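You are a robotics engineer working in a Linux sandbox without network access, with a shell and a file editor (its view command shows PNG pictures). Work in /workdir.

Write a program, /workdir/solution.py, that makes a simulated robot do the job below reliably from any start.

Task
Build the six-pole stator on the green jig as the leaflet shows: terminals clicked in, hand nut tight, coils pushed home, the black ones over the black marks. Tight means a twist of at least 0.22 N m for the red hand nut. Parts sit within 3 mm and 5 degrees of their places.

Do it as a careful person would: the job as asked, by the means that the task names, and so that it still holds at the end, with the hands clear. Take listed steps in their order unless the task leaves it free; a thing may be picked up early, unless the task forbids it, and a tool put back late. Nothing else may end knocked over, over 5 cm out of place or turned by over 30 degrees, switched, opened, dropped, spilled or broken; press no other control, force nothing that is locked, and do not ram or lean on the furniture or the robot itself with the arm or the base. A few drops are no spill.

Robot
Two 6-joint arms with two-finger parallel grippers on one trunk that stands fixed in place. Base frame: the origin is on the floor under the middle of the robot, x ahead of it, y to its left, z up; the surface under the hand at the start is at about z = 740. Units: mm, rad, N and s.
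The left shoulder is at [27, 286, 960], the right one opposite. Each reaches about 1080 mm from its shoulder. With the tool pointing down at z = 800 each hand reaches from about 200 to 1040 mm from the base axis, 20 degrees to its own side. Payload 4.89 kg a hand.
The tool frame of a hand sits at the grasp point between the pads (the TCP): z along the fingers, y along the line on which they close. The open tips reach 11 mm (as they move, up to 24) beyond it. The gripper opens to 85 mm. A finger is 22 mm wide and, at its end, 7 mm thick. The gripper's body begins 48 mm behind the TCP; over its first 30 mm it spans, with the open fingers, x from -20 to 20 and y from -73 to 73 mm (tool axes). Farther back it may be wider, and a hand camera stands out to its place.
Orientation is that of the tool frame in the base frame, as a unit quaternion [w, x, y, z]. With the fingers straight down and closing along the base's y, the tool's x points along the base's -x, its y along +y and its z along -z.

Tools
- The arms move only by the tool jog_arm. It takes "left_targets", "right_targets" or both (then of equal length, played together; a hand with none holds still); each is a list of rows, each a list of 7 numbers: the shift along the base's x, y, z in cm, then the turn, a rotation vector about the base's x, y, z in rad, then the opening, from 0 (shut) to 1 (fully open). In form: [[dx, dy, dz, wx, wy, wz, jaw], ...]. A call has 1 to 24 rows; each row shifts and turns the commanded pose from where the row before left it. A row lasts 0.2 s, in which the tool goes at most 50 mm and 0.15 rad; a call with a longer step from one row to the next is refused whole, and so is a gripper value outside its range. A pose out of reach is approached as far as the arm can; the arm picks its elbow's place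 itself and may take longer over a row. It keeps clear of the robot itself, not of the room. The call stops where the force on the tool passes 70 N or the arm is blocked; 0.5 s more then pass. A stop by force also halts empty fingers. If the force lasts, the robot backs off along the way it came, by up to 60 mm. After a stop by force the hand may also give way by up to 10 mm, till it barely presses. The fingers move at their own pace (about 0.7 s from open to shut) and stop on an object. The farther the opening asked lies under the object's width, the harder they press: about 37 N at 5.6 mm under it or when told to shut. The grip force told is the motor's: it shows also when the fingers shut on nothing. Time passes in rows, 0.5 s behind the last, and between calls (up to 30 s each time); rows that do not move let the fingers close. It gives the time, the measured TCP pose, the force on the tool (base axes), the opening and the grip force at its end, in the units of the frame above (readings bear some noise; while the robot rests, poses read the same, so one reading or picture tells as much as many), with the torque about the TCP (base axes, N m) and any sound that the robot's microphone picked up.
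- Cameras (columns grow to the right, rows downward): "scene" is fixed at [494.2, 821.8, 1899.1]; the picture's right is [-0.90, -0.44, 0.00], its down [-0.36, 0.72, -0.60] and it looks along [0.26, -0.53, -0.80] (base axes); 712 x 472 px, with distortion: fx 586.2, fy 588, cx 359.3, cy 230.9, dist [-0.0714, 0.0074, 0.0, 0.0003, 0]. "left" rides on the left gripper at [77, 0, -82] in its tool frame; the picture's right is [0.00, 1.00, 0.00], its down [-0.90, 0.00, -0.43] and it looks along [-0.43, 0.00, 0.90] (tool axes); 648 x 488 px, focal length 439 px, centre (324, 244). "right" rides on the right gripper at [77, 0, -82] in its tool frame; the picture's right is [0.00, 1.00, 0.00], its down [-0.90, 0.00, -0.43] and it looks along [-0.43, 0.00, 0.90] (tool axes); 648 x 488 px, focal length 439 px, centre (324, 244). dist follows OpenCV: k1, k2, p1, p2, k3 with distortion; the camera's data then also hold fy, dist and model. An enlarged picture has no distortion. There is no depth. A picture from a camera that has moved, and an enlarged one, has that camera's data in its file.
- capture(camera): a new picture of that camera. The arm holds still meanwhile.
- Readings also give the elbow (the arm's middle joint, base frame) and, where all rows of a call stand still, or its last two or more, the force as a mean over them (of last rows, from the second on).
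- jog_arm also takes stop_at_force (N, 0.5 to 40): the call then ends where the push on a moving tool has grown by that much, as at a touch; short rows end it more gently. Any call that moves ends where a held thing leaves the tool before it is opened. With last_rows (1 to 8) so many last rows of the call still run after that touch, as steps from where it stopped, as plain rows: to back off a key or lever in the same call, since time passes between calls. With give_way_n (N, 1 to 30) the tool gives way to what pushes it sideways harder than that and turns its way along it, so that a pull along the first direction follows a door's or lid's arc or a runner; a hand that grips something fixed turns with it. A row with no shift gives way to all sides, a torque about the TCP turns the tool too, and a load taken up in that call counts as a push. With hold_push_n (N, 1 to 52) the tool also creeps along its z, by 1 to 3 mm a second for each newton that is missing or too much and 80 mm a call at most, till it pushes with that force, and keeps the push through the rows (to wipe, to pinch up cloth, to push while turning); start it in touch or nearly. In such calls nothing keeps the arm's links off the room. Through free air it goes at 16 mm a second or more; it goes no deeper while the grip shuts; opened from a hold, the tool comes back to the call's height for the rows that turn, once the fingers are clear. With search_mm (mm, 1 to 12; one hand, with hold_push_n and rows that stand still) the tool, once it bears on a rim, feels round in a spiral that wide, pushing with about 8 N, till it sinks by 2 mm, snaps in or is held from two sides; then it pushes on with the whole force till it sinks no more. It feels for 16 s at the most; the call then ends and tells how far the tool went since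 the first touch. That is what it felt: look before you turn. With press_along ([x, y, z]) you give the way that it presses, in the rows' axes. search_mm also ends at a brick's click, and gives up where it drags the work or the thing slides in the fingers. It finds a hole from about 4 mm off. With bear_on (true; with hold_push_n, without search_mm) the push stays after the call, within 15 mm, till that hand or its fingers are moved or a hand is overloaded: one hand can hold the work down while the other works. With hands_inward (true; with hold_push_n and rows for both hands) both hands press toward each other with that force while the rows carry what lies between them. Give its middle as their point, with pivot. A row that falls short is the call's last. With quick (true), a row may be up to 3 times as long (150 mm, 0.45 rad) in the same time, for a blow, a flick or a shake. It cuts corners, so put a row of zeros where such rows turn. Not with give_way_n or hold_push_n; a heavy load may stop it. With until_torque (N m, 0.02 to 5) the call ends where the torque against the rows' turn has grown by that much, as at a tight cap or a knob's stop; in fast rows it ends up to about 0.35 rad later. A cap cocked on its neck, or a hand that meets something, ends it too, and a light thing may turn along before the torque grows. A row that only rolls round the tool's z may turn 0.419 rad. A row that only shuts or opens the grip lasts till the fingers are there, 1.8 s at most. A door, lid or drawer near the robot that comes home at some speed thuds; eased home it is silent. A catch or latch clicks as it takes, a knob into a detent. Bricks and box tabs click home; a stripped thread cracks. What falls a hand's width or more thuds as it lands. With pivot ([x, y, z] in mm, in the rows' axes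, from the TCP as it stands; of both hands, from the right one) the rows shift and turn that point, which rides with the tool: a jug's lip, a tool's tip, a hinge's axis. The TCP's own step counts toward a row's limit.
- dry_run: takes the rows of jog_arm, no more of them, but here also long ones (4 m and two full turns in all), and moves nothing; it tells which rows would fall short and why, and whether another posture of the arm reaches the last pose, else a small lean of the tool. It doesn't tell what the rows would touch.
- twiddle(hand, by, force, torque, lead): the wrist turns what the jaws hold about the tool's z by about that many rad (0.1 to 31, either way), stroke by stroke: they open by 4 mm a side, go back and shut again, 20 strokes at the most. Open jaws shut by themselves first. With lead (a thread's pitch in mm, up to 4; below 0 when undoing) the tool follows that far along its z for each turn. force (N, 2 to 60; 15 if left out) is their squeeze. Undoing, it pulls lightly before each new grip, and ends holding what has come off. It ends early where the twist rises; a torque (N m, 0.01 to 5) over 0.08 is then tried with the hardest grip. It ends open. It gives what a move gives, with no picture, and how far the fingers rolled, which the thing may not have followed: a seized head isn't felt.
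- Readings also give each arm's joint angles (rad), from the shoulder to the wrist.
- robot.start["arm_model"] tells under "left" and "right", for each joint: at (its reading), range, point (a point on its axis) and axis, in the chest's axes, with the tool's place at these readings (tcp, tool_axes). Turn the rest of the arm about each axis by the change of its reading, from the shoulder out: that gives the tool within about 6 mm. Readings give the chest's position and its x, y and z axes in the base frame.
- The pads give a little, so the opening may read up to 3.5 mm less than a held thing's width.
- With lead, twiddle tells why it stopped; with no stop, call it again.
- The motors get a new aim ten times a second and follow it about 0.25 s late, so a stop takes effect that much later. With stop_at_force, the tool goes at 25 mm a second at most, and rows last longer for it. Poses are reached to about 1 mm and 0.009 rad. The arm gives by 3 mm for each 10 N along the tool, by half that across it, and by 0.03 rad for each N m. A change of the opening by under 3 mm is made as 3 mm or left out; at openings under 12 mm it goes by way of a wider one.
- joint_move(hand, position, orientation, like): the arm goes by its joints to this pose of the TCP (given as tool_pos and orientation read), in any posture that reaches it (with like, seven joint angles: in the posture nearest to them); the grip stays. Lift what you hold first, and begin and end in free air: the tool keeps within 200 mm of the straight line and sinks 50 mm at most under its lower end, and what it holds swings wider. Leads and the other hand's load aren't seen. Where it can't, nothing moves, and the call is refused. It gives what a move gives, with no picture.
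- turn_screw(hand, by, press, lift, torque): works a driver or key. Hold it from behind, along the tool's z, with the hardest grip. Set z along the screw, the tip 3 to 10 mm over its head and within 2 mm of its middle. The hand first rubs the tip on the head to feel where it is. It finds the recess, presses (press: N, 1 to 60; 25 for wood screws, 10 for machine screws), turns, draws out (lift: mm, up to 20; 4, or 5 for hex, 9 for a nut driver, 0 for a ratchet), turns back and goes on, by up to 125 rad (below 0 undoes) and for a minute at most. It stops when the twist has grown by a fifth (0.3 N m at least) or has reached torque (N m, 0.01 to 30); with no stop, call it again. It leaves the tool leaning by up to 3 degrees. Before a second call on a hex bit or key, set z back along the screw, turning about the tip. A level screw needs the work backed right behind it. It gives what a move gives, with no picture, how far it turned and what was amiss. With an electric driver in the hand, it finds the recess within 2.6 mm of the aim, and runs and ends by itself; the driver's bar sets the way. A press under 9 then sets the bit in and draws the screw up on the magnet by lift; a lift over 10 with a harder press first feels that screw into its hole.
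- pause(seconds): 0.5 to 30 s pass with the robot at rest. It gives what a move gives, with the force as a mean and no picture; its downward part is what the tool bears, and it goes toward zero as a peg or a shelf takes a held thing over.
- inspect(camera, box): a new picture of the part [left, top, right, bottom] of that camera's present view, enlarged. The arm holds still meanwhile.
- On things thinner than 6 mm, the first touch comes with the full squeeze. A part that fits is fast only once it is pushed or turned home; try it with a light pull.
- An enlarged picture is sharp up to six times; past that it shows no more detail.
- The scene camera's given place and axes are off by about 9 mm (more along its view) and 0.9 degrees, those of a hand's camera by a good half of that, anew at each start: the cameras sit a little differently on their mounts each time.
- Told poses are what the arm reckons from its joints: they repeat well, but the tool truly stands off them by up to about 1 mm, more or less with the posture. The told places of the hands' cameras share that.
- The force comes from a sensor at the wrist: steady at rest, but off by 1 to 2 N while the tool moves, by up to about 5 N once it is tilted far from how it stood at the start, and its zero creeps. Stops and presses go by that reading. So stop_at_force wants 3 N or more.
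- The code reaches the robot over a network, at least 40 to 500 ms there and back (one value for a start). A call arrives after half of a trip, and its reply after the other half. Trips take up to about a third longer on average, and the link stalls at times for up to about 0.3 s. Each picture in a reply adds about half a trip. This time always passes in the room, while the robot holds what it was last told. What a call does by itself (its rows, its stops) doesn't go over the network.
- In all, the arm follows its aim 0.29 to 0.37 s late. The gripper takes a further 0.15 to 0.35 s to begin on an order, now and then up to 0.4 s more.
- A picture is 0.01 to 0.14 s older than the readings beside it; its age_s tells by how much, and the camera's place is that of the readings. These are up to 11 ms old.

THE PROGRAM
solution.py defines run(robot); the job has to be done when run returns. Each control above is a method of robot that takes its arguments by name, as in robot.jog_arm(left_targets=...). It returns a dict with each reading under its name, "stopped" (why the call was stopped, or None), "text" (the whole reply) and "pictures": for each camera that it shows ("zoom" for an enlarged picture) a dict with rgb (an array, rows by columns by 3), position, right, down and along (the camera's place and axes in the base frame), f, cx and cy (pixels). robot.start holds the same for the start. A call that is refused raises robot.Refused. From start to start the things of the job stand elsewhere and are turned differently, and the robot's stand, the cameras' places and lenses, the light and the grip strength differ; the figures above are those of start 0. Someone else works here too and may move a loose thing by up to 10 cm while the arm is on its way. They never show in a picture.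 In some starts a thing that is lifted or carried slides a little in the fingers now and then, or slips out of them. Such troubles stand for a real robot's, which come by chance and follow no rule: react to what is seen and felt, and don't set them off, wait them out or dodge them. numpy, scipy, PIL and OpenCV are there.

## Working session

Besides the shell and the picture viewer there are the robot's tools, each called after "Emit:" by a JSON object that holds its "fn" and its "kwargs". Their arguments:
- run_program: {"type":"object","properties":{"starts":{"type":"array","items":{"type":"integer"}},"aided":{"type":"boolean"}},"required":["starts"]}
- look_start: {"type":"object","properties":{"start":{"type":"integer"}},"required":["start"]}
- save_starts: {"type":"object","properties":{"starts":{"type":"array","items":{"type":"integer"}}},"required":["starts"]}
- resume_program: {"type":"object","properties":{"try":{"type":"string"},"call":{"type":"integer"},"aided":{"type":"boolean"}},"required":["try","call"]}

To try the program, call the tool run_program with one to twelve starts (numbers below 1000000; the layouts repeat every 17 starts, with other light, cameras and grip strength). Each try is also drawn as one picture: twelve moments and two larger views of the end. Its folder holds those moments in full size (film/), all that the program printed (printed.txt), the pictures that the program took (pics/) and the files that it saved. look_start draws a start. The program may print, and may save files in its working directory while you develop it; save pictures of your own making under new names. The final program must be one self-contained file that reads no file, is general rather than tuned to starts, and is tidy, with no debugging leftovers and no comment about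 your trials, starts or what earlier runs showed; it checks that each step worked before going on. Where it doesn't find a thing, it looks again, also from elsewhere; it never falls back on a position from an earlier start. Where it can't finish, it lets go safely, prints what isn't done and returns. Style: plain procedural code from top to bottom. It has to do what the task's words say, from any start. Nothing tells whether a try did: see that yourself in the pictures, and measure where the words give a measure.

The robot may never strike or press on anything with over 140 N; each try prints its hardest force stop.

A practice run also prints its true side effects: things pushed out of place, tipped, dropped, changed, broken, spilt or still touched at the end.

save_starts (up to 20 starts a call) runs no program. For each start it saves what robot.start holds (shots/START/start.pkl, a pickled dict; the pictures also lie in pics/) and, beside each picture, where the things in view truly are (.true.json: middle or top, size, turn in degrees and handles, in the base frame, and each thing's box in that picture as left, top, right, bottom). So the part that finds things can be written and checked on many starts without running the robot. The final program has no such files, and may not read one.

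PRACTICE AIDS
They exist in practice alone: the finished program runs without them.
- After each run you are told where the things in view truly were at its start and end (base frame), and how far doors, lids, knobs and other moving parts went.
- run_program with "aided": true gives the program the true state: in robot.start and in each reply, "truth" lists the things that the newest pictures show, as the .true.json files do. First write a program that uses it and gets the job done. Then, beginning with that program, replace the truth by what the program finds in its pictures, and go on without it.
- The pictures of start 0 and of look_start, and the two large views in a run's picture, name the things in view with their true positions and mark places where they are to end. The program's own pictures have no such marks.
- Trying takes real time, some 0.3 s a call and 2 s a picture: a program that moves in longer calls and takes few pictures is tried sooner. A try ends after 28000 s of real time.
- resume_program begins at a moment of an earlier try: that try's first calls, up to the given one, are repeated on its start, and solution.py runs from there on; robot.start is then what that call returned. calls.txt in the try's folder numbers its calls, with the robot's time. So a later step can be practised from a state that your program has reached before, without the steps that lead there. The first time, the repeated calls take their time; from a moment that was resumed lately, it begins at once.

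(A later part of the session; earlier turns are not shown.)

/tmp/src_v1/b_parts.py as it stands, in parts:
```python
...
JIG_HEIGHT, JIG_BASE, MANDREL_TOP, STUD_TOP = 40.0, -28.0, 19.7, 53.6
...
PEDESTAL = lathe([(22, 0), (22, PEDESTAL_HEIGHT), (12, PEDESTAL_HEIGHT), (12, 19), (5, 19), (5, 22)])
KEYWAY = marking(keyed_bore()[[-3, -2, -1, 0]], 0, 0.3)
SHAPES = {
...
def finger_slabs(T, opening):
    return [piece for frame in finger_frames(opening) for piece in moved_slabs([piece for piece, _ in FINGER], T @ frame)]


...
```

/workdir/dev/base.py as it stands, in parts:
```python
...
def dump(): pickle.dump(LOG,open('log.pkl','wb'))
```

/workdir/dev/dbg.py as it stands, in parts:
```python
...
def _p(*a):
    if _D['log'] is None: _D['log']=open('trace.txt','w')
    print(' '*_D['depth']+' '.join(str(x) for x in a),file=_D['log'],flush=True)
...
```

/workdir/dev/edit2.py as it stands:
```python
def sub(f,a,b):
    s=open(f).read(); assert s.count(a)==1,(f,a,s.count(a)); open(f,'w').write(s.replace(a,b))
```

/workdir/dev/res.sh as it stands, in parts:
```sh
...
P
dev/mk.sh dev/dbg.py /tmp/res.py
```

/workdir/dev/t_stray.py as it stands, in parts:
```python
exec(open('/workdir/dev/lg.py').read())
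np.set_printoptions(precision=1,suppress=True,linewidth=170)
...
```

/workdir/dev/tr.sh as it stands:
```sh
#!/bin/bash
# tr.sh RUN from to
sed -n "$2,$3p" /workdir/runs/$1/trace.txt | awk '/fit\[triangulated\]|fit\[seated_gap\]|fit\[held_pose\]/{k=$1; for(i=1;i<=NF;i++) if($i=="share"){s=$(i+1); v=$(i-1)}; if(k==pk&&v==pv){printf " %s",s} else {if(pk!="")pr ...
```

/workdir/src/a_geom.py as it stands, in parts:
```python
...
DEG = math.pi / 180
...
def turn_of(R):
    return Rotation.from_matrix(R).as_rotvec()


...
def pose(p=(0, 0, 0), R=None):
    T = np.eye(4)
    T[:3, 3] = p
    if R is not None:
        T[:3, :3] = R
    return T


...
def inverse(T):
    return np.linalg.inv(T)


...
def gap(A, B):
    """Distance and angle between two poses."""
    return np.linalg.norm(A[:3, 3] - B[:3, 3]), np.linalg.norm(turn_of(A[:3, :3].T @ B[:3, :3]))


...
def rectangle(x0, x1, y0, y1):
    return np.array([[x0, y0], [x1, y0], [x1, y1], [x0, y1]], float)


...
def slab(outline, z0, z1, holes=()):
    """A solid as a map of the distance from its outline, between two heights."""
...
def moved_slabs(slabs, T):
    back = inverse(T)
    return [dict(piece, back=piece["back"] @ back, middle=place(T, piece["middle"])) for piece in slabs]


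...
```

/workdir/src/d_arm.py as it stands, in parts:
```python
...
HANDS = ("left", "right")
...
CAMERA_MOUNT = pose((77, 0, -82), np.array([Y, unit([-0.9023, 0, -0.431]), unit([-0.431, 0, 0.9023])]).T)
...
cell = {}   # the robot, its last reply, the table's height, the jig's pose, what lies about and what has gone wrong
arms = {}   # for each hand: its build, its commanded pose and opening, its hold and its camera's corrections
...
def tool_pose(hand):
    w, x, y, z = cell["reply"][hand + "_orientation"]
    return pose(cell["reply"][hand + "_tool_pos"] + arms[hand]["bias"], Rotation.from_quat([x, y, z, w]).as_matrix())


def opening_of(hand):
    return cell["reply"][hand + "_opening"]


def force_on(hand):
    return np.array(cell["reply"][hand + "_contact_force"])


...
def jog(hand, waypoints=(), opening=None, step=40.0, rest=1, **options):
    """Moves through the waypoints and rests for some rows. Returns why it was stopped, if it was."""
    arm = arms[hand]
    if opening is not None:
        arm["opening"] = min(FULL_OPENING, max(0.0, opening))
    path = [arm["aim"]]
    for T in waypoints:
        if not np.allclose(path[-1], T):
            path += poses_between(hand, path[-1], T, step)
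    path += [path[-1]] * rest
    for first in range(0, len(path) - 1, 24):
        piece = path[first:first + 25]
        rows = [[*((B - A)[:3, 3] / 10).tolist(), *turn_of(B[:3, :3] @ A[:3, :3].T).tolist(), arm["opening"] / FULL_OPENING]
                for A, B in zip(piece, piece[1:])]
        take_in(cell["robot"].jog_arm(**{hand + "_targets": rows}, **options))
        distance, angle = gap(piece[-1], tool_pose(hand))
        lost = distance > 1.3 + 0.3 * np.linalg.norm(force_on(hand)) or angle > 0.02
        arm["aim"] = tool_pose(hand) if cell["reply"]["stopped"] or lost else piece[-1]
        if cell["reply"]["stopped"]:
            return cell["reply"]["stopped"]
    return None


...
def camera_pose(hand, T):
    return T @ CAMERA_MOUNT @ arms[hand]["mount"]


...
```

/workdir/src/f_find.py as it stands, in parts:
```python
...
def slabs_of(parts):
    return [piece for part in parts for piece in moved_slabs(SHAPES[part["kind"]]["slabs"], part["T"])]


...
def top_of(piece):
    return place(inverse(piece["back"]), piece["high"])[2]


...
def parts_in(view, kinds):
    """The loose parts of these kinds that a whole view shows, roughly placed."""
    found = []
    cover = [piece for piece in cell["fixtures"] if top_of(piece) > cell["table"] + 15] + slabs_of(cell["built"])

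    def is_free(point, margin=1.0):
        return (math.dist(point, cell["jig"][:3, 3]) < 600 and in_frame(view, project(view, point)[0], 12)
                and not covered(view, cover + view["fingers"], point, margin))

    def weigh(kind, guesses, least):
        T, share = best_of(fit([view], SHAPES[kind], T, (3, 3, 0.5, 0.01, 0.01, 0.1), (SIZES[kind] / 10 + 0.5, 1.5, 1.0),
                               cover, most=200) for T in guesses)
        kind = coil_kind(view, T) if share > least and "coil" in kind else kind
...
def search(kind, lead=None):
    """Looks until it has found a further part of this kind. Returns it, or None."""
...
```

```bash
cd /workdir; python3 dev/sum.py runs/015_start*/ | grep -v "stops so far" | cut -c1-190 | head -120
```

```text
== runs/015_start10/ The stator is built.
 L228 [5:rivet] ! plan <rivet [898.7 165.5 753.5] up[-0.  0.  1.] s1.00 rise0.34> rel [ 79.  17. -28.] build pl/0188.pkl
 L365 [7:terminal] < pick_up False cpu0
 L366 [7:terminal] > search terminal [610.19  -1.93 745.88] t=667.0 call=271
 L768 [13:black coil] < seated_gap (1.58, 0.04) cpu0
 L778 [13:black coil] < seated_gap (1.16, 0.01) cpu0
 L901 [16:copper coil] < seated_gap (1.18, 0.02) cpu0
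 L942 [17:copper coil] < seated_gap (1.81, 0.05) cpu0
== runs/015_start11/ The stator is built.
 L343 [7:terminal] < seated_gap (1.69, 0.02) cpu0
 L561 [11:nut] #413 jog_arm left pos[539.5, -10.1, 803.9] open 20.4 row 7 left: the held thing left the tool
 L564 [11:nut] < pick_up False cpu0
 L565 [11:nut] > search nut [538.52 -10.5  784.66] t=964.8 call=416
 L691 [13:black coil] < seated_gap (1.35, 0.04) cpu0
 L701 [13:black coil] < seated_gap (1.37, 0.02) cpu0
 L711 [13:black coil] < seated_gap (1.79, 0.06) cpu0
== runs/015_start12/ Not done: pack
 L47 [0:pack] #69 jog_arm left pos[770.5, 428.7, 802.4] open 53.8 row 7 left: the held thing left the tool
 L50 [0:pack] < pick_up False cpu0
 L51 [0:pack] > search pack [769.46 428.34 782.48] t=164.4 call=72
 L54 [0:pack] < stray_on_work None cpu1
 L55 [0:pack] < search None cpu13
 L94 [1:pack] > search pack t=267.2 call=117
 L97 [1:pack] < stray_on_work None cpu1
 L98 [1:pack] < search None cpu52
 L99 [1:pack] < do_step False cpu52
== runs/015_start13/ The stator is built.
 L711 [16:copper coil] ! plan <copper coil [554.5  28.6 755.9] up[-0. -0.  1.] s1.00 rise-0.10> rel [-115.  -22.  -26.] build pl/0525
== runs/015_start14/ The stator is built.
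 L414 [9:terminal] ! plan <terminal [636.  132.8 745.1] up[ 1.   -0.02 -0.  ] s1.00 rise0.18> rel [-35.  83. -36.] shift pl/0316.
 L592 [12:black coil] < slide_in False cpu1
 L843 [17:copper coil] < seated_gap (1.67, 0.03) cpu0
 L853 [17:copper coil] < seated_gap (1.52, 0.01) cpu0
 L863 [17:copper coil] < seated_gap (1.72, 0.04) cpu0
== runs/015_start15/ The stator is built.
 L190 [4:rivet] ! plan <rivet [879.4 182.5 752.9] up[0. 0. 1.] s1.00 rise0.75> rel [108.  32. -28.] build pl/0160.pkl
 L228 [5:rivet] ! plan <rivet [671.4 163.7 752.9] up[-0. -0.  1.] s1.00 rise0.06> rel [-100.   13.  -28.] build pl/0184.pkl
 L675 [13:black coil] < seated_gap (1.59, 0.03) cpu0
 L685 [13:black coil] < seated_gap (1.24, 0.02) cpu0
 L819 [16:copper coil] < seated_gap (1.79, 0.04) cpu0
 L829 [16:copper coil] < seated_gap (2.03, 0.04) cpu0
 L880 [17:copper coil] < seated_gap (1.19, 0.01) cpu0
== runs/015_start16/ The stator is built.
 L556 [12:black coil] ! plan <black coil [673.9 -65.4 755.6] up[0. 0. 1.] s1.00 rise-0.37> rel [   3. -114.  -26.] build pl/0406.pkl
 L812 [17:copper coil] < seated_gap (1.99, 0.04) cpu0
 L822 [17:copper coil] < seated_gap (2.02, 0.05) cpu0
== runs/015_start7/ The stator is built.
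 L189 [4:rivet] ! plan <rivet [708.7 184.9 752.4] up[ 0. -0.  1.] s1.00 rise-0.27> rel [-110.  -16.  -28.] build pl/0159.pkl
 L472 [9:terminal] < pick_up False cpu0
 L473 [9:terminal] > search terminal [909.27 333.71 744.75] t=813.2 call=343
 L683 [13:black coil] < examine None cpu7
 L721 [13:black coil] < seated_gap (1.34, 0.02) cpu0
== runs/015_start8/ The stator is built.
 L358 [7:terminal] < seated_gap (1.93, 0.01) cpu0
 L452 [8:terminal] < seated_gap (1.12, 0.01) cpu0
 L518 [9:terminal] < seated_gap (1.60, 0.01) cpu0
 L675 [12:black coil] < slide_in False cpu1
 L724 [12:black coil] < slide_in False cpu1
 L814 [13:black coil] < seated_gap (1.48, 0.01) cpu0
 L824 [13:black coil] < seated_gap (1.76, 0.03) cpu0
 L834 [13:black coil] < seated_gap (1.72, 0.04) cpu0
 L999 [17:copper coil] < seated_gap (1.74, 0.04) cpu0
== runs/015_start9/ The stator is built.
 L743 [16:copper coil] < seated_gap (2.03, 0.05) cpu0
 L753 [16:copper coil] < seated_gap (1.93, 0.04) cpu0
 L763 [16:copper coil] < seated_gap (1.14, 0.00) cpu0
 L804 [17:copper coil] < seated_gap (1.90, 0.04) cpu0
```

```bash
cd /workdir && dev/tr.sh 015_start12 1 100; ls runs/015_start12/pics | wc -l; ls runs/015_start12/pics | tail -75 | tr '\n' ' '
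```

```text
> locate_jig t=0.0 call=0
< locate_jig True cpu4
> survey t=68.8 call=34
 fixture JIG [768.97  98.94 780.75] r[ -0.   -0.  -90.1]
 fixture LEAFLET [974.76  77.77 740.61] r[ 0.   0.  -1.6]
 fixture RACK [929.54 183.83 740.53] r[ 0.  -0.  -0.2]
 fixture RACK [873.46 -51.25 740.33] r[ 0.  -0.  -0.1]
 fixture PEDESTAL [769.6  429.51 740.75] r[0. 0. 0.]
 fixture PEDESTAL [889.61 343.92 740.75] r[0. 0. 0.]
 fixture PEDESTAL [739.32 284.04 740.75] r[0. 0. 0.]
 fixture PEDESTAL [ 803.07 -261.05  740.75] r[0. 0. 0.]
< survey None cpu22
#54 left {} pos[770.9, 86.4, 964.2] F[-0.6, 0.1, 0.5] open 85.0 g0.1  
known <pack [769.6 429.5 757.1] up[-0. -0.  1.] s0.96 rise0.00>
known <pack [889.6 343.9 757. ] up[-0. -0.  1.] s0.83 rise0.00>
known <pack [739.3 284.  757.1] up[ 0. -0.  1.] s0.85 rise0.00>
known <copper coil [571.9 -21.8 755.3] up[-0. -0.  1.] s0.86 rise0.00>
known <rivet [623.8  71.7 752.7] up[0. 0. 1.] s0.94 rise0.00>
known <collar [766.8 161.2 756.6] up[ 1.   -0.   -0.01] s0.78 rise0.00>
known <rivet [868.9 199.4 752.6] up[0. 0. 1.] s0.92 rise0.00>
known <black coil [773.2 -22.1 755.2] up[-0. -0.  1.] s0.95 rise0.00>
known <rivet [850.8  24.2 752.7] up[0. 0. 1.] s0.93 rise0.00>
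known <collar [896.6  37.  750.7] up[-0.01  0.    1.  ] s0.83 rise0.00>
known <terminal [899.2 101.8 745.2] up[ 1. -0. -0.] s0.80 rise0.00>
known <terminal [ 798.  -102.3  745.2] up[ 1. -0.  0.] s0.85 rise0.00>
known <plate [ 803.1 -261.   757.8] up[-0. -0.  1.] s0.87 rise0.00>
known <copper coil [ 888.  -240.2  755.2] up[-0. -0.  1.] s0.76 rise0.00>
known <copper coil [ 904.  -315.2  755.2] up[-0. -0.  1.] s0.78 rise0.00>
known <nut [ 732.  -358.2  751.2] up[ 0. -0.  1.] s0.89 rise0.00>
known <copper coil [ 825.5 -167.7  754.2] up[ 0.  1. -0.] s0.68 rise0.00>
known <black coil [ 925.  -175.4  755.3] up[ 0. -0.  1.] s0.70 rise0.00>
known <terminal [848.9 -56.6 749.7] up[ 1. -0.  0.] s0.74 rise0.00>
> do_step <step pack [0. 0. 0.]> t=135.4 call=59
 > examine <pack [769.6 429.5 757.1] up[-0. -0.  1.] s0.96 rise0.00> t=135.4 call=59
   fit[triangulated] v28 0.91 0.91 0.91 0.91 0.91
 < examine <pack [769.6 429.5 757.1] up[0. 0. 1.] s1.00 rise-0.10> cpu5
 < best_move (<left w64.6 o77.6 c0.2 tilt0 tool[770. 429. 772.] G[ 0.   0.  17.6]>, <left w64.6 o77.6 c0.0 tilt0 tool[769.  99. 800.] G[ 0.   0.  17.6]>) cpu0
 > pick_up <pack [769.6 429.5 757.1] up[0. 0. 1.] s1.00 rise-0.10> <left w64.6 o77.6 c0.2 tilt0 tool[770. 429. 772.] G[ 0.   0.  17.6]> t=145.0 call=64
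  fit[pick_up] pack v29 share 0.90 moved [-0.09 -0.3   0.2 ] [-0. -0.  0.]
  #67 left {'sf': 5.0} pos[769.9, 428.8, 772.9] F[-0.5, -0.5, 0.5] open 78.4 g0.1  
  #68 left {} pos[770.1, 428.7, 773.1] F[-0.2, 0.0, 0.4] open 64.7 g22.1  
  #69 left {'sf': 15.0} pos[770.5, 428.7, 802.4] F[-0.6, -0.6, 0.2] open 53.8 g0.0 stop=stopped in row 7 (left hand): the held thing left the tool
  #70 pause right {'seconds': 1.0} pos[431.1, -478.8, 1010.5] F[-0.1, 0.1, 0.1] open 85.0 g0.0  
  #71 left {} pos[770.4, 428.7, 802.5] F[-0.5, -0.3, 0.2] open 77.6 g0.2  
 < pick_up False cpu0
 > search pack [769.46 428.34 782.48] t=164.4 call=72
  > stray_on_work pack t=178.5 call=78
   strays 33 []
  < stray_on_work None cpu1
 < search None cpu13
 > examine <pack [739.3 284.  757.1] up[ 0. -0.  1.] s0.45 rise0.00> t=214.8 call=93
   fit[triangulated] v42 0.89 0.89 0.89 0.89 0.89
 < examine <pack [739.4 284.2 757.1] up[-0.  0.  1.] s1.00 rise-0.06> cpu5
 < best_move (<left w64.6 o77.6 c0.1 tilt0 tool[739. 284. 772.] G[ 0.   0.  17.6]>, <left w64.6 o77.6 c0.0 tilt0 tool[769.  99. 800.] G[ 0.   0.  17.6]>) cpu0
 > pick_up <pack [739.4 284.2 757.1] up[-0.  0.  1.] s1.00 rise-0.06> <left w64.6 o77.6 c0.1 tilt0 tool[739. 284. 772.] G[ 0.   0.  17.6]> t=222.4 call=98
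  fit[pick_up] pack v43 share 0.92 moved [0.04 0.03 0.  ] [ 0. -0.  0.]
  #101 left {'sf': 5.0} pos[740.5, 284.5, 772.7] F[-0.4, 0.1, 0.6] open 78.4 g0.1  
  #102 left {} pos[740.2, 284.4, 772.6] F[-0.6, -0.1, 0.2] open 64.7 g21.6  
  #103 left {'sf': 15.0} pos[740.2, 284.4, 802.3] F[-0.2, -0.3, -1.3] open 64.7 g22.1  
 < pick_up True cpu0
   fit[held_pose] v44 0.92
   < true_grip [ 0.05 -0.02 17.9 ] r[  90.  -155.8    0.5] cpu0
   #106 left {'sf': 6.0} pos[770.6, 98.9, 822.6] F[-0.7, -0.1, -0.5] open 64.7 g21.4  
   fit[held_pose] v45 0.91
   fit[seat_in] jig v45 share 0.92 moved [ 0.19  0.1  -0.21] [-0.  0.  0.]
  < line_up [769.16  98.98 798.42] r[ -46.5 -173.7    0.3] cpu0
  #108 left {'sf': 8.0} pos[770.1, 98.9, 799.9] F[-0.2, 0.0, -0.8] open 64.7 g21.6  
 < slide_in True cpu0
 #109 left {} pos[770.1, 98.9, 800.0] F[-0.4, 0.0, 0.4] open 78.0 g0.1  
   fit[seat_in] jig v46 share 0.92 moved [ 0.17  0.11 -0.02] [-0.1  0.  -0. ]
   fit[seated_gap] v46 0.94 0.94 0.94 0.38
  < seated_gap (0.04, 0.00) cpu0
 < finish True cpu0
< do_step True cpu23
> do_step <step pack [0. 0. 5.]> t=267.2 call=117
 > search pack t=267.2 call=117
  > stray_on_work pack t=281.5 call=123
   strays 53 []
  < stray_on_work None cpu1
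 < search None cpu52
< do_step False cpu52
184
149_left.png 151_left.json 151_left.png 153_left.json 153_left.png 155_left.json 155_left.png 158_left.json 158_left.png 160_left.json 160_left.png 163_right.json 163_right.png 166_right.json 166_right.png 168_right.json 168_right.png 170_right.json 170_right.png 173_left.json 173_left.png 176_left.json 176_left.png 178_left.json 178_left.png 180_left.json 180_left.png 182_left.json 182_left.png 184_left.json 184_left.png 186_left.json 186_left.png 189_left.json 189_left.png 191_left.json 191_left.png 193_left.json 193_left.png 195_left.json 195_left.png 197_left.json 197_left.png 200_left.json 200_left.png 202_left.json 202_left.png 204_left.json 204_left.png 206_left.json 206_left.png 209_right.json 209_right.png 212_right.json 212_right.png 214_right.json 214_right.png 216_right.json 216_right.png 218_right.json 218_right.png 220_right.json 220_right.png 222_right.json 222_right.png 224_right.json 224_right.png 227_right.json 227_right.png 229_right.json 229_right.png 231_right.json 231_right.png 233_right.json 233_right.png 
```

```bash
cd /workdir && dev/tr.sh 015_start11 655 716 200; ls runs/015_start11/
```

```text
   fit[triangulated] v180 0.92 0.93
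 < examine <black coil [ 637.8 -104.7  755.5] up[-0.  0.  1.] s1.00 rise0.26> cpu3
 < best_move (<left w26.9 o39.9 c0.2 tilt0 tool[ 638. -105.  775.] G[ 0.   0.  19.9]>, <left w26.9 o39.9 c0.3 tilt0 tool[719. 244. 808.] G[ 0.   0.  19.9]>) cpu0
 > pick_up <black coil [ 637.8 -104.7  755.5] up[-0.  0.  1.] s1.00 rise0.26> <left w26.9 o39.9 c0.2 tilt0 tool[ 638. -105.  775.] G[ 0.   0.  19.9]> t=1284.5 call=481
  fit[pick_up] black coil v181 share 0.95 moved [ 0.29 -0.11 -0.07] [-0.1 -0.  -0. ]
  #484 left {'sf': 5.0} pos[639.6, -104.5, 774.7] F[0.4, 0.9, -0.1] open 39.9 g0.1  
  #485 left {} pos[639.6, -104.5, 774.9] F[0.7, 1.0, 0.1] open 26.9 g24.8  
  #486 left {'sf': 15.0} pos[639.5, -104.5, 805.0] F[-0.2, 0.1, -1.0] open 26.9 g24.7  
 < pick_up True cpu0
   fit[held_pose] v182 0.86
   < true_grip [ 0.24  0.05 19.76] r[  -0.2 -180.     0.2] cpu0
   #489 left {'sf': 6.0} pos[719.8, 266.4, 806.4] F[0.3, 1.3, -0.9] open 26.9 g24.6  
   fit[held_pose] v183 0.97
   fit[seat_in] pack v183 share 0.98 moved [0.08 0.15 0.02] [ 0.  -0.  -0.2]
   #491 left {'sf': 6.0} pos[720.3, 265.7, 807.7] F[-0.1, 1.6, -1.1] open 26.9 g24.5  
   fit[held_pose] v184 0.96
   fit[seat_in] pack v184 share 0.99 moved [0.05 0.09 0.07] [ 0.  -0.  -0.2]
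  < line_up [719.41 236.87 807.7 ] r[-127.6 -126.9   -0.1] cpu0
  #493 left {'sf': 8.0} pos[720.6, 245.0, 807.5] F[0.3, 1.0, -0.2] open 26.9 g25.1  
 < slide_in True cpu0
 #494 left {} pos[720.7, 245.0, 807.5] F[0.8, 1.0, -0.1] open 39.7 g0.0  
 > press_home <step black coil [-38.   0.   7.]> 7.00 t=1316.2 call=495
  #497 left {'sf': 32.0} pos[720.4, 258.1, 808.5] F[-2.5, 17.5, 0.4] open 16.0 g0.8  
 < press_home left cpu0
   fit[seat_in] pack v185 share 0.99 moved [ 0.21 -0.27  0.02] [-0.  -0.  -0.1]
   fit[seated_gap] v185 0.59 0.99 0.60 0.93
  < seated_gap (1.35, 0.04) cpu0
  > press_home <step black coil [-38.   0.   7.]> 1.35 t=1326.5 call=500
   #502 left {'sf': 32.0} pos[720.5, 257.9, 808.0] F[-0.7, 18.4, 0.8] open 15.5 g0.0  
  < press_home left cpu0
   fit[seat_in] pack v186 share 0.97 moved [ 0.03 -0.19  0.12] [-0.  -0.  -0.2]
   fit[seated_gap] v186 0.58 0.99 0.58 0.99
  < seated_gap (1.37, 0.02) cpu0
  > press_home <step black coil [-38.   0.   7.]> 1.37 t=1336.6 call=505
   #507 left {'sf': 32.0} pos[720.7, 258.0, 808.3] F[-1.0, 18.7, 1.8] open 15.5 g0.1  
  < press_home left cpu0
   fit[seat_in] pack v187 share 0.95 moved [ 0.07 -0.09  0.03] [-0.  -0.  -0.2]
   fit[seated_gap] v187 0.57 0.95 0.95 0.55
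  < seated_gap (1.79, 0.06) cpu0
 < finish True cpu1
< do_step True cpu4
> do_step <step copper coil [19. 33.  7.]> t=1363.5 call=517
 > examine <copper coil [588.3 198.8 755.5] up[-0. -0.  1.] s0.89 rise0.00> t=1363.5 call=517
   fit[triangulated] v193 0.99
calls.txt
film
film.png
ov
pics
printed.txt
solution.py
st
trace.txt
```

```bash
cd /workdir && grep -n "#497\|#502" runs/015_start11/trace.txt | cut -c1-500; sed -n 495,505p runs/015_start11/calls.txt | cut -c1-260; python3 dev/mont.py 2>&1 | tail -3; cat dev/mont.py
```

```text
682:  #497 jog_arm left {'stop_at_force': 32.0} pos[720.4, 258.1, 808.5] F[-2.5, 17.5, 0.4] M[0.09, 0.07, -0.11] open 16.0 g0.8 stop=None 
693:   #502 jog_arm left {'stop_at_force': 32.0} pos[720.5, 257.9, 808.0] F[-0.7, 18.4, 0.8] M[0.22, 0.04, -0.12] open 15.5 g0.0 stop=None 
495 1316.2 s jog_arm
496 1318.3 s jog_arm
497 1322.9 s jog_arm
498 1324.7 s jog_arm
499 1326.5 s jog_arm
500 1326.7 s inspect
501 1329.1 s jog_arm
502 1332.9 s jog_arm
503 1334.7 s jog_arm
504 1336.6 s jog_arm
505 1336.7 s inspect
    mont(sys.argv[4:],sys.argv[1],int(sys.argv[2]),float(sys.argv[3]))
                      ~~~~~~~~^^^
IndexError: list index out of range
import sys
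from PIL import Image, ImageDraw
def mont(files,out='/tmp/a.png',cols=2,scale=1.0):
    ims=[Image.open(f).convert('RGB') for f in files]
    ims=[im.resize((int(im.width*scale),int(im.height*scale)),Image.LANCZOS) if scale!=1 else im for im in ims]
    w=max(i.width for i in ims);h=max(i.height for i in ims)
    W=Image.new('RGB',(w*cols,h*((len(ims)+cols-1)//cols)))
    for i,(im,f) in enumerate(zip(ims,files)):
        ImageDraw.Draw(im).text((3,3),'/'.join(f.split('/')[-2:]),fill=(255,0,255))
        W.paste(im,((i%cols)*w,(i//cols)*h))
    W.save(out)
if __name__=='__main__':
    mont(sys.argv[4:],sys.argv[1],int(sys.argv[2]),float(sys.argv[3]))
```

```bash
cd /workdir && python3 - <<'E'
import re,glob,numpy as np
rows=[]
for d in sorted(glob.glob('runs/015_start*/')):
    L=open(d+'trace.txt').read().split('\n'); F=None
    for l in L:
        if "'stop_at_force': 32.0" in l:
            F=np.linalg.norm(eval(re.search(r'F(\[.*?\])',l)[1])); st=l.split('stop=')[1][:30]
        m=re.match(r'\s*< seated_gap \((\S+), (\S+)\)',l)
        if m and F is not None: rows.append((round(F,1),float(m[1]),float(m[2]),st.strip())); F=None
rows.sort()
print(' '.join(f"{r[0]}:{r[1]}{'' if r[3]=='None' else '*'+r[3]}" for r in rows))
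E
grep -h "heard" runs/015_start*/trace.txt | sed -E 's/.*(stop_at_force.: [0-9.]+).*heard/\1 heard/' | cut -c1-80 | sort | uniq -c
```

```text
15.8:1.76 16.8:0.87 17.7:1.35 17.8:0.52 17.9:1.52 18.0:0.54 18.0:1.48 18.3:1.24 18.4:1.37 18.6:0.1 18.6:1.59 18.7:-0.24 18.8:1.79 19.0:0.6 19.0:1.72 19.3:-0.16 19.3:0.95 19.5:-0.61 19.5:0.04 19.5:1.16 19.6:1.58 19.9:-0.09 20.1:1.99 20.3:0.62 20.3:1.81 20.4:0.01 20.4:1.67 20.5:0.94 20.6:1.34 20.6:1.72 20.8:0.76 20.9:0.59 21.0:1.9 21.2:2.02 21.5:1.02 21.8:-0.36 21.9:-0.07 22.0:0.93 22.1:0.81 22.2:0.91 22.2:1.74 22.4:-0.31 22.4:0.22 22.5:-0.19 22.7:-0.03 23.0:0.76 23.1:0.56 23.1:0.68 23.2:0.72 23.3:0.16 23.4:-0.14 23.5:0.64 23.7:-0.31 23.9:1.19 24.7:-0.21 24.8:0.37 25.2:0.55 25.4:-0.35 25.8:1.09 25.9:1.02 26.0:-0.06 26.2:1.93 26.3:0.8 26.5:2.03 26.9:0.87 27.0:-0.18 27.1:-0.04 27.3:0.95 27.4:1.14 27.6:1.18 28.1:2.03 29.1:0.55 30.0:1.79
     21 stop_at_force': 26.0 heard: snap
      2 stop_at_force': 30.0 heard: snap
      1 stop_at_force': 30.0 heard: snap | stopped in row 21 (left hand): the force on t
      3 stop_at_force': 30.0 heard: snap | stopped in row 22 (left hand): the force on t
```

```bash
cd /workdir && dev/tr.sh 015_start8 640 735 200 | grep -v "examine\|best_move\|triangul"; dev/tr.sh 015_start14 570 600 200; dev/tr.sh 015_start7 676 690 200
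```

```text
 > pick_up <black coil [942.9  10.5 755.7] up[ 0. -0.  1.] s1.00 rise-0.13> <left w26.9 o39.9 c2.4 tilt30 tool[933.   9. 773.] G[ 9.9  0.  17.2]> t=1334.6 call=469
  fit[pick_up] black coil v176 share 1.00 moved [-0.83 -0.16  0.37] [ 0.  -0.1 -0. ]
  #473 left {'sf': 5.0} pos[931.5, 7.2, 772.5] F[-0.7, 1.2, -3.2] open 40.3 g0.1  
  #474 left {} pos[931.5, 7.2, 772.5] F[-0.7, 1.1, -3.2] open 26.9 g22.2  
  #475 left {'sf': 15.0} pos[931.7, 7.3, 802.9] F[-0.7, 1.5, -3.9] open 26.9 g21.6  
 < pick_up True cpu0
   fit[held_pose] v177 0.71
   < true_grip [ 9.1  -0.25 17.53] r[  -0.7 -150.3   -0.3] cpu0
   #478 left {'sf': 6.0} pos[769.9, 24.2, 804.7] F[1.9, 1.8, -1.5] open 26.9 g21.9  
   fit[held_pose] v178 0.79
   fit[seat_in] pack v178 share 0.83 moved [ 0.15 -0.79 -0.05] [ 0.  -0.  -0.2]
  < line_up [770.74  52.98 805.7 ] r[-109.9 -109.3  -31. ] cpu0
  #480 left {'sf': 8.0} pos[770.2, 26.4, 805.4] F[2.1, 1.5, -1.6] open 26.9 g21.9 stop=stopped in row 8 (left hand): the force on the tool changed by as much as was asked
   fit[held_pose] v179 0.65 0.66 0.70 0.87 0.80
   < true_grip [11.74 -0.51 26.92] r[  -0.3 -140.1    0.5] cpu0
   #484 left {'sf': 6.0} pos[770.1, 21.4, 832.9] F[2.4, 2.3, -2.6] open 26.9 g22.1 stop=stopped in row 16 (left hand): the force on the tool changed by as much as was asked
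  < line_up None cpu1
 < slide_in False cpu1
 > set_down black coil <left w26.9 o39.9 c2.0 tilt30 tool[600.   6. 774.] G[ 9.9  0.  17.2]> t=1377.8 call=484
   fit[held_pose] v180 0.71
  < true_grip [ 9.12  0.12 18.21] r[  -0.3 -150.5    0.2] cpu0
  #487 left {'sf': 4.0} pos[598.3, 5.4, 784.1] F[2.4, 0.8, 2.7] open 26.9 g22.0 stop=stopped in row 13 (left hand): the force on the tool changed by as much as was asked
  #488 left {} pos[598.3, 5.4, 784.1] F[2.3, 0.8, 1.9] open 40.1 g0.1  
 < set_down None cpu0
 > pick_up <black coil [588.9  12.5 755.7] up[-0. -0.  1.] s1.00 rise-0.03> <left w26.9 o39.9 c0.0 tilt0 tool[589.  12. 776.] G[ 0.   0.  19.9]> t=1397.5 call=494
  fit[pick_up] black coil v184 share 0.98 moved [-0.   -0.13  0.17] [-0.  -0.   0.1]
  #497 left {'sf': 5.0} pos[588.7, 11.3, 775.1] F[0.1, 0.1, 0.7] open 40.3 g0.0  
  #498 left {} pos[588.7, 11.3, 775.2] F[0.2, 0.3, 0.7] open 26.9 g21.6  
  #499 left {'sf': 15.0} pos[588.5, 11.4, 804.9] F[0.0, 0.3, -0.2] open 26.9 g21.3  
 < pick_up True cpu0
   fit[held_pose] v185 0.91
   < true_grip [ 0.37  0.12 19.58] r[  -0.2 -179.7    0.6] cpu0
   #502 left {'sf': 6.0} pos[770.7, 32.8, 808.0] F[-0.2, 0.0, 0.7] open 26.9 g22.1  
   fit[held_pose] v186 0.43 0.38 0.43 0.45 0.43
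   fit[seat_in] pack v186 share 1.00 moved [ 0.19 -0.62 -0.18] [ 0.  -0.  -0.2]
   #504 left {'sf': 6.0} pos[770.6, 33.2, 808.0] F[-0.2, -0.3, 0.2] open 26.9 g21.4  
   fit[held_pose] v187 0.44 0.56 0.54 0.53 0.45
   fit[seat_in] pack v187 share 0.68 moved [ 0.21 -0.64 -0.05] [ 0.  -0.  -0.2]
   #506 left {'sf': 6.0} pos[770.6, 41.0, 803.4] F[-2.6, -3.6, 2.3] open 26.9 g21.6 stop=stopped in row 6 (left hand): the force on the tool changed by as much as was asked
   fit[held_pose] v188 0.07 0.33 0.33 0.29 0.18
  < line_up None cpu1
 < slide_in False cpu1
 > set_down black coil <left w26.9 o39.9 c0.0 tilt0 tool[591.  11. 776.] G[ 0.   0.  19.9]> t=1426.8 call=507
   fit[held_pose] v189 0.56 0.96 0.96 0.59 0.41
  < true_grip [ 0.41  0.03 20.89] r[   0.1 -179.7    0.2] cpu0
  #510 left {'sf': 4.0} pos[590.5, 9.6, 776.3] F[-0.4, 0.6, 2.5] open 26.9 g22.4  
  #511 left {} pos[590.3, 10.0, 775.8] F[0.0, 0.7, 0.4] open 40.1 g0.0  
 < set_down None cpu0
  #426 left {} pos[594.8, -290.4, 804.6] F[0.4, 0.1, 0.7] open 39.5 g0.0  
  fit[pick_up] black coil v163 share 0.99 moved [-0.38  0.15  0.04] [-0. -0. -0.]
  #428 left {'sf': 5.0} pos[595.1, -291.0, 775.2] F[0.5, -0.4, 1.1] open 39.5 g0.1  
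  #429 left {} pos[595.2, -291.0, 775.3] F[0.8, 0.0, 0.7] open 26.9 g31.9  
  #430 left {'sf': 15.0} pos[595.1, -291.3, 804.6] F[0.1, 0.3, -0.3] open 26.9 g31.4  
 < pick_up True cpu0
   fit[held_pose] v164 0.50 0.51 0.58 0.51 0.33
   < true_grip [-2.06  0.08 21.55] r[  0.2 176.7  -0.3] cpu0
   #433 left {'sf': 6.0} pos[670.8, -15.1, 809.6] F[-0.2, 0.3, 0.5] open 26.9 g31.4  
   fit[held_pose] v165 0.33 0.36 0.35 0.41 0.29
  < line_up None cpu1
 < slide_in False cpu1
 > set_down black coil <left w26.9 o39.9 c0.0 tilt0 tool[491. -11. 776.] G[ 0.   0.  19.9]> t=1143.0 call=434
   fit[held_pose] v166 0.88
  < true_grip [ 0.83  0.07 19.96] r[  -0.2 -179.6    0.2] cpu0
  #437 left {'sf': 4.0} pos[490.6, -11.5, 775.2] F[0.0, 0.5, 1.1] open 26.9 g32.3 stop=stopped in row 18 (left hand): the force on the tool changed by as much as was asked
  #438 left {} pos[490.6, -11.5, 775.2] F[0.1, 0.2, 0.7] open 39.5 g0.1  
 < set_down None cpu0
 > examine <black coil [491.  -10.7 756. ] up[0. 0. 1.] s1.01 rise0.00> t=1155.9 call=439
   fit[seated_gap] v182 0.52
  < seated_gap (0.54, 0.04) cpu0
 < finish True cpu0
< do_step True cpu4
> do_step <step black coil [-38.   0.   7.]> t=1309.5 call=485
 > examine <black coil [816.9 266.7 766.9] up[-0.  0.  1.] s0.82 rise0.00> t=1309.5 call=485
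   fit[triangulated] v188 0.29
 < examine None cpu7
 > examine <black coil [970.1 194.5 754.8] up[-0.  0.  1.] s0.88 rise0.00> t=1319.3 call=490
   fit[triangulated] v191 0.96 0.95 0.96 0.95 0.58
 < examine <black coil [970.8 194.1 754.9] up[ 0. -0.  1.] s1.00 rise-0.24> cpu3
```

```bash
cd /workdir && python3 dev/mont.py /tmp/a.png 3 0.75 runs/015_start8/ov/{177,178,179,186,187,188}.jpg runs/015_start14/ov/{164,165,166}.jpg
```

```text
(no output)
```

View /tmp/a.png

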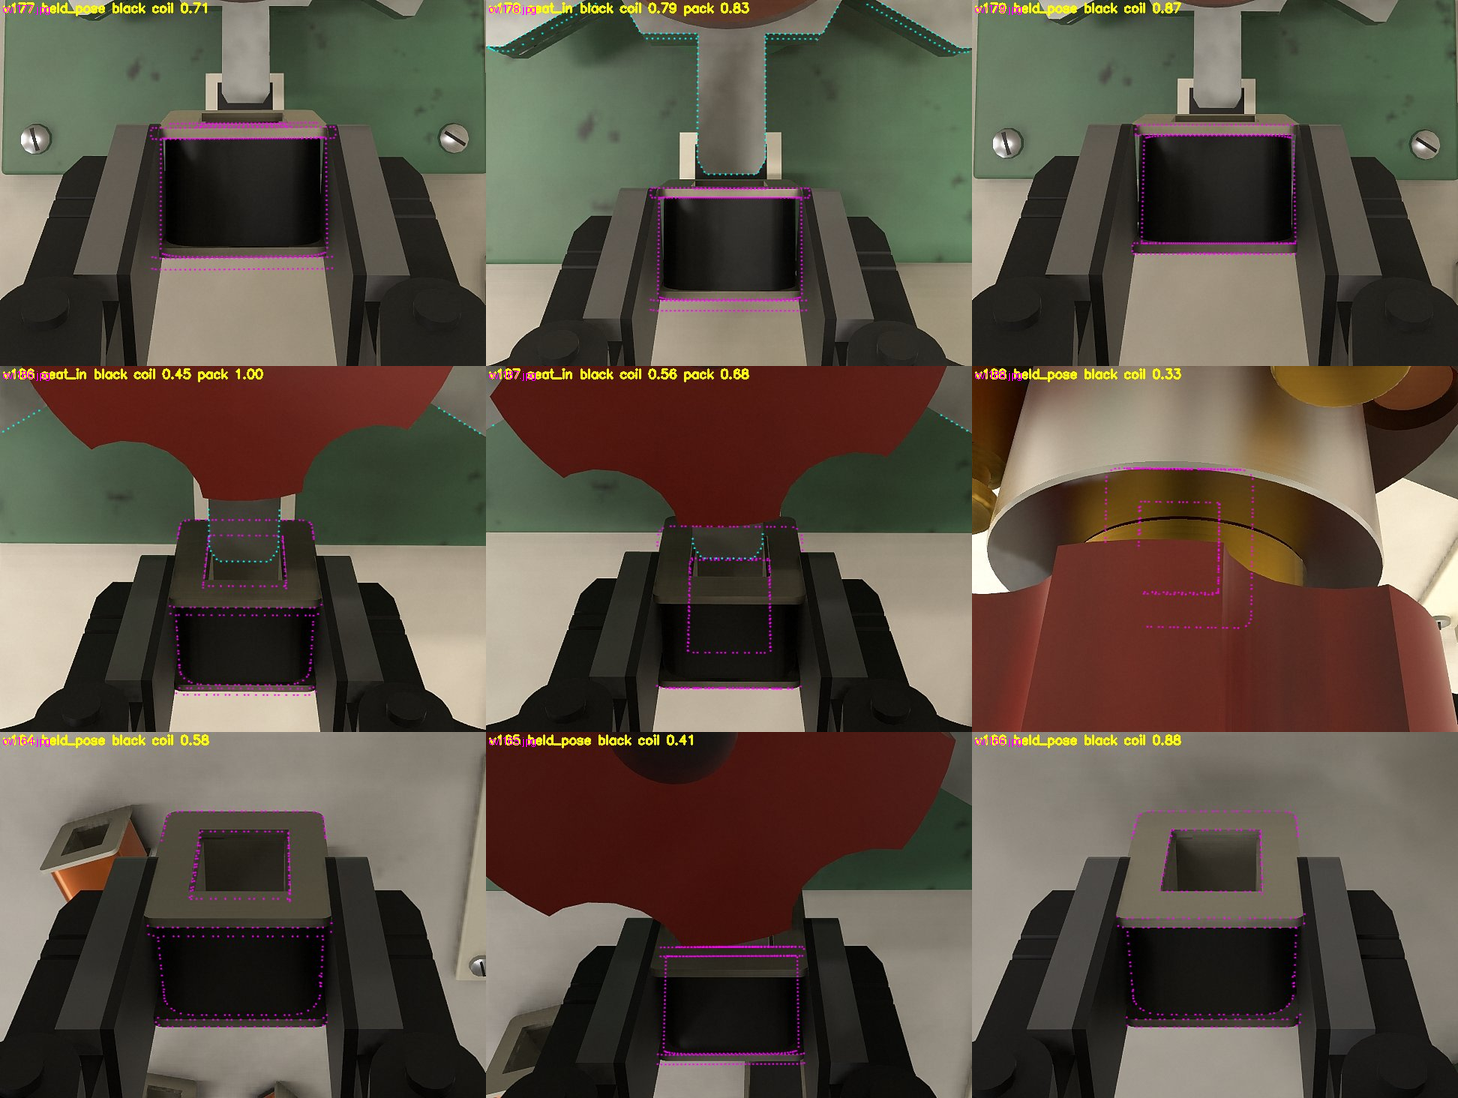

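```bash
cd /workdir && python3 - <<'E'
exec(open('/workdir/dev/edit2.py').read())
sub('src/f_find.py','''top_of(piece) > cell["table"] + 15] + slabs_of(cell["built"])
''','''top_of(piece) > cell["table"] + 25] + slabs_of(cell["built"])
    cover += moved_slabs(MARKS, cell["jig"])
''')
sub('src/b_parts.py','''KEYWAY = ''','''MARKS = [slab(side * rectangle(44, 71, -12, 12), JIG_BASE, JIG_BASE + 0.2) for side in (1, -1)]
KEYWAY = ''')
sub('src/d_arm.py','''        distance, angle = gap(piece[-1], tool_pose(hand))
        lost = distance > 1.3 + 0.3 * np.linalg.norm(force_on(hand)) or angle > 0.02
''','''        (distance, angle), load = gap(piece[-1], tool_pose(hand)), np.linalg.norm(force_on(hand))
        lost = distance > 1.3 + 0.7 * load or angle > 0.02 + 0.003 * load
''')
s=open('dev/dbg.py').read()
s+='''_held_pose=held_pose
def held_pose(view,kind,G):
    r=_held_pose(view,kind,G); _os.makedirs('held',exist_ok=True)
    if r[1]<0.85 or view['id']%4==0:
        _pk.dump(dict(view={k:view[k] for k in('rgb','f','centre','hand','tool','T','id')},kind=kind,G=G,opening=opening_of(view['hand']),jig=cell['jig'],table=cell['table'],built=cell['built']),open(f"held/{view['id']:03d}.pkl",'wb'))
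    _p(f"held v{view['id']} {kind} {r[1]:.2f} slid",(inverse(view['tool'])@r[0]@G)[:3,3].round(1),(turn_of((inverse(view['tool'])@r[0]@G)[:3,:3])/DEG).round(1))
    return r
'''
open('dev/dbg.py','w').write(s)
s=open('dev/lg.py').read()
s+='''import json
def viewof(run,n,opening,st):
    f=[f for f in sorted(glob.glob(f'/workdir/runs/{run}/pics/*.png'),key=lambda f:int(f.split('/')[-1].split('_')[0])) if not f.split('/')[-1].startswith('000')][n]
    p=json.load(open(f[:-3]+'json')); axes=Rotation.from_matrix(np.array([p['right'],p['down'],p['along']]).T).as_matrix()
    hand=p.get('camera','left') if p.get('camera') in HANDS else 'left'
    tool=pose(np.array(p['position'])+arms[hand]['shift'],axes)@inverse(CAMERA_MOUNT)
    return dict(rgb=np.array(Image.open(f).convert('RGB')),f=p['f'],centre=np.array([p['cx'],p['cy']])-0.5,hand=hand,tool=tool,T=camera_pose(hand,tool),fingers=finger_slabs(tool,opening),id=n,file=f)
'''
open('dev/lg.py','w').write(s)
E
ls runs/015_start8/pics | head -8; cat runs/015_start8/pics/$(ls runs/015_start8/pics | grep zoom.*json | head -1); grep -h "fit\[held_pose\]" runs/015_start*/trace.txt | awk '{v=$(NF>0?0:0)} {print}' | python3 -c "
import sys,re,collections,numpy as np
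d=collections.defaultdict(list); last=None
for l in sys.stdin:
    m=re.search(r'\] (.*) v(\d+) share (\S+)',l)
    if (m[1],m[2])!=last: d[m[1]].append(float(m[3]))
    last=(m[1],m[2])
for k,v in d.items(): print(k,len(v),np.percentile(v,[0,5,10,25,50]).round(2))
"
```

```text
000_left.json
000_left.png
000_right.json
000_right.png
000_scene.json
000_scene.png
004_left.json
004_left.png
{"position": [700.0, 52.5, 1018.4], "right": [-0.5946, 0.8041, -0.0017], "down": [0.7256, 0.5374, 0.4297], "along": [0.3464, 0.2542, -0.903], "f": 788.8, "cx": 325.2, "cy": 339.1, "age_s": 0.035}pack 56 [0.88 0.89 0.89 0.91 0.92]
rivet 54 [0.76 0.91 0.93 0.95 0.96]
plate 24 [0.82 0.84 0.85 0.88 0.89]
terminal 94 [0.76 0.81 0.84 0.86 0.88]
collar 18 [0.91 0.93 0.94 0.95 0.96]
nut 22 [0.9  0.91 0.92 0.94 0.95]
black coil 52 [0.07 0.44 0.57 0.78 0.88]
copper coil 78 [0.53 0.78 0.82 0.86 0.96]
```

```bash
cd /workdir; grep -n "MARKS" src/*.py; grep -n "lost =" src/d_arm.py; tail -12 dev/dbg.py | cut -c1-120; grep -c viewof dev/lg.py
```

```text
src/b_parts.py:86:MARKS = [slab(side * rectangle(44, 71, -12, 12), JIG_BASE, JIG_BASE + 0.2) for side in (1, -1)]
src/f_find.py:101:    cover += moved_slabs(MARKS, cell["jig"])
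105:        lost = distance > 1.3 + 0.7 * load or angle > 0.02 + 0.003 * load
    r=_plan(part,step)
    if math.dist(middle_of(part)[:2],cell['jig'][:2,3])<120 or r[0] not in('build','shift'):
        _os.makedirs('pl',exist_ok=True); _p('! plan',_s(part),'rel',(middle_of(part)-cell['jig'][:3,3]).round(),r[0],f"
        _pk.dump(dict(part=part,jig=cell['jig'],table=cell['table'],built=cell['built'],parts=[p for p in cell['parts'] 
    return r
_held_pose=held_pose
def held_pose(view,kind,G):
    r=_held_pose(view,kind,G); _os.makedirs('held',exist_ok=True)
    if r[1]<0.85 or view['id']%4==0:
        _pk.dump(dict(view={k:view[k] for k in('rgb','f','centre','hand','tool','T','id')},kind=kind,G=G,opening=opening
    _p(f"held v{view['id']} {kind} {r[1]:.2f} slid",(inverse(view['tool'])@r[0]@G)[:3,3].round(1),(turn_of((inverse(view
    return r
1
```

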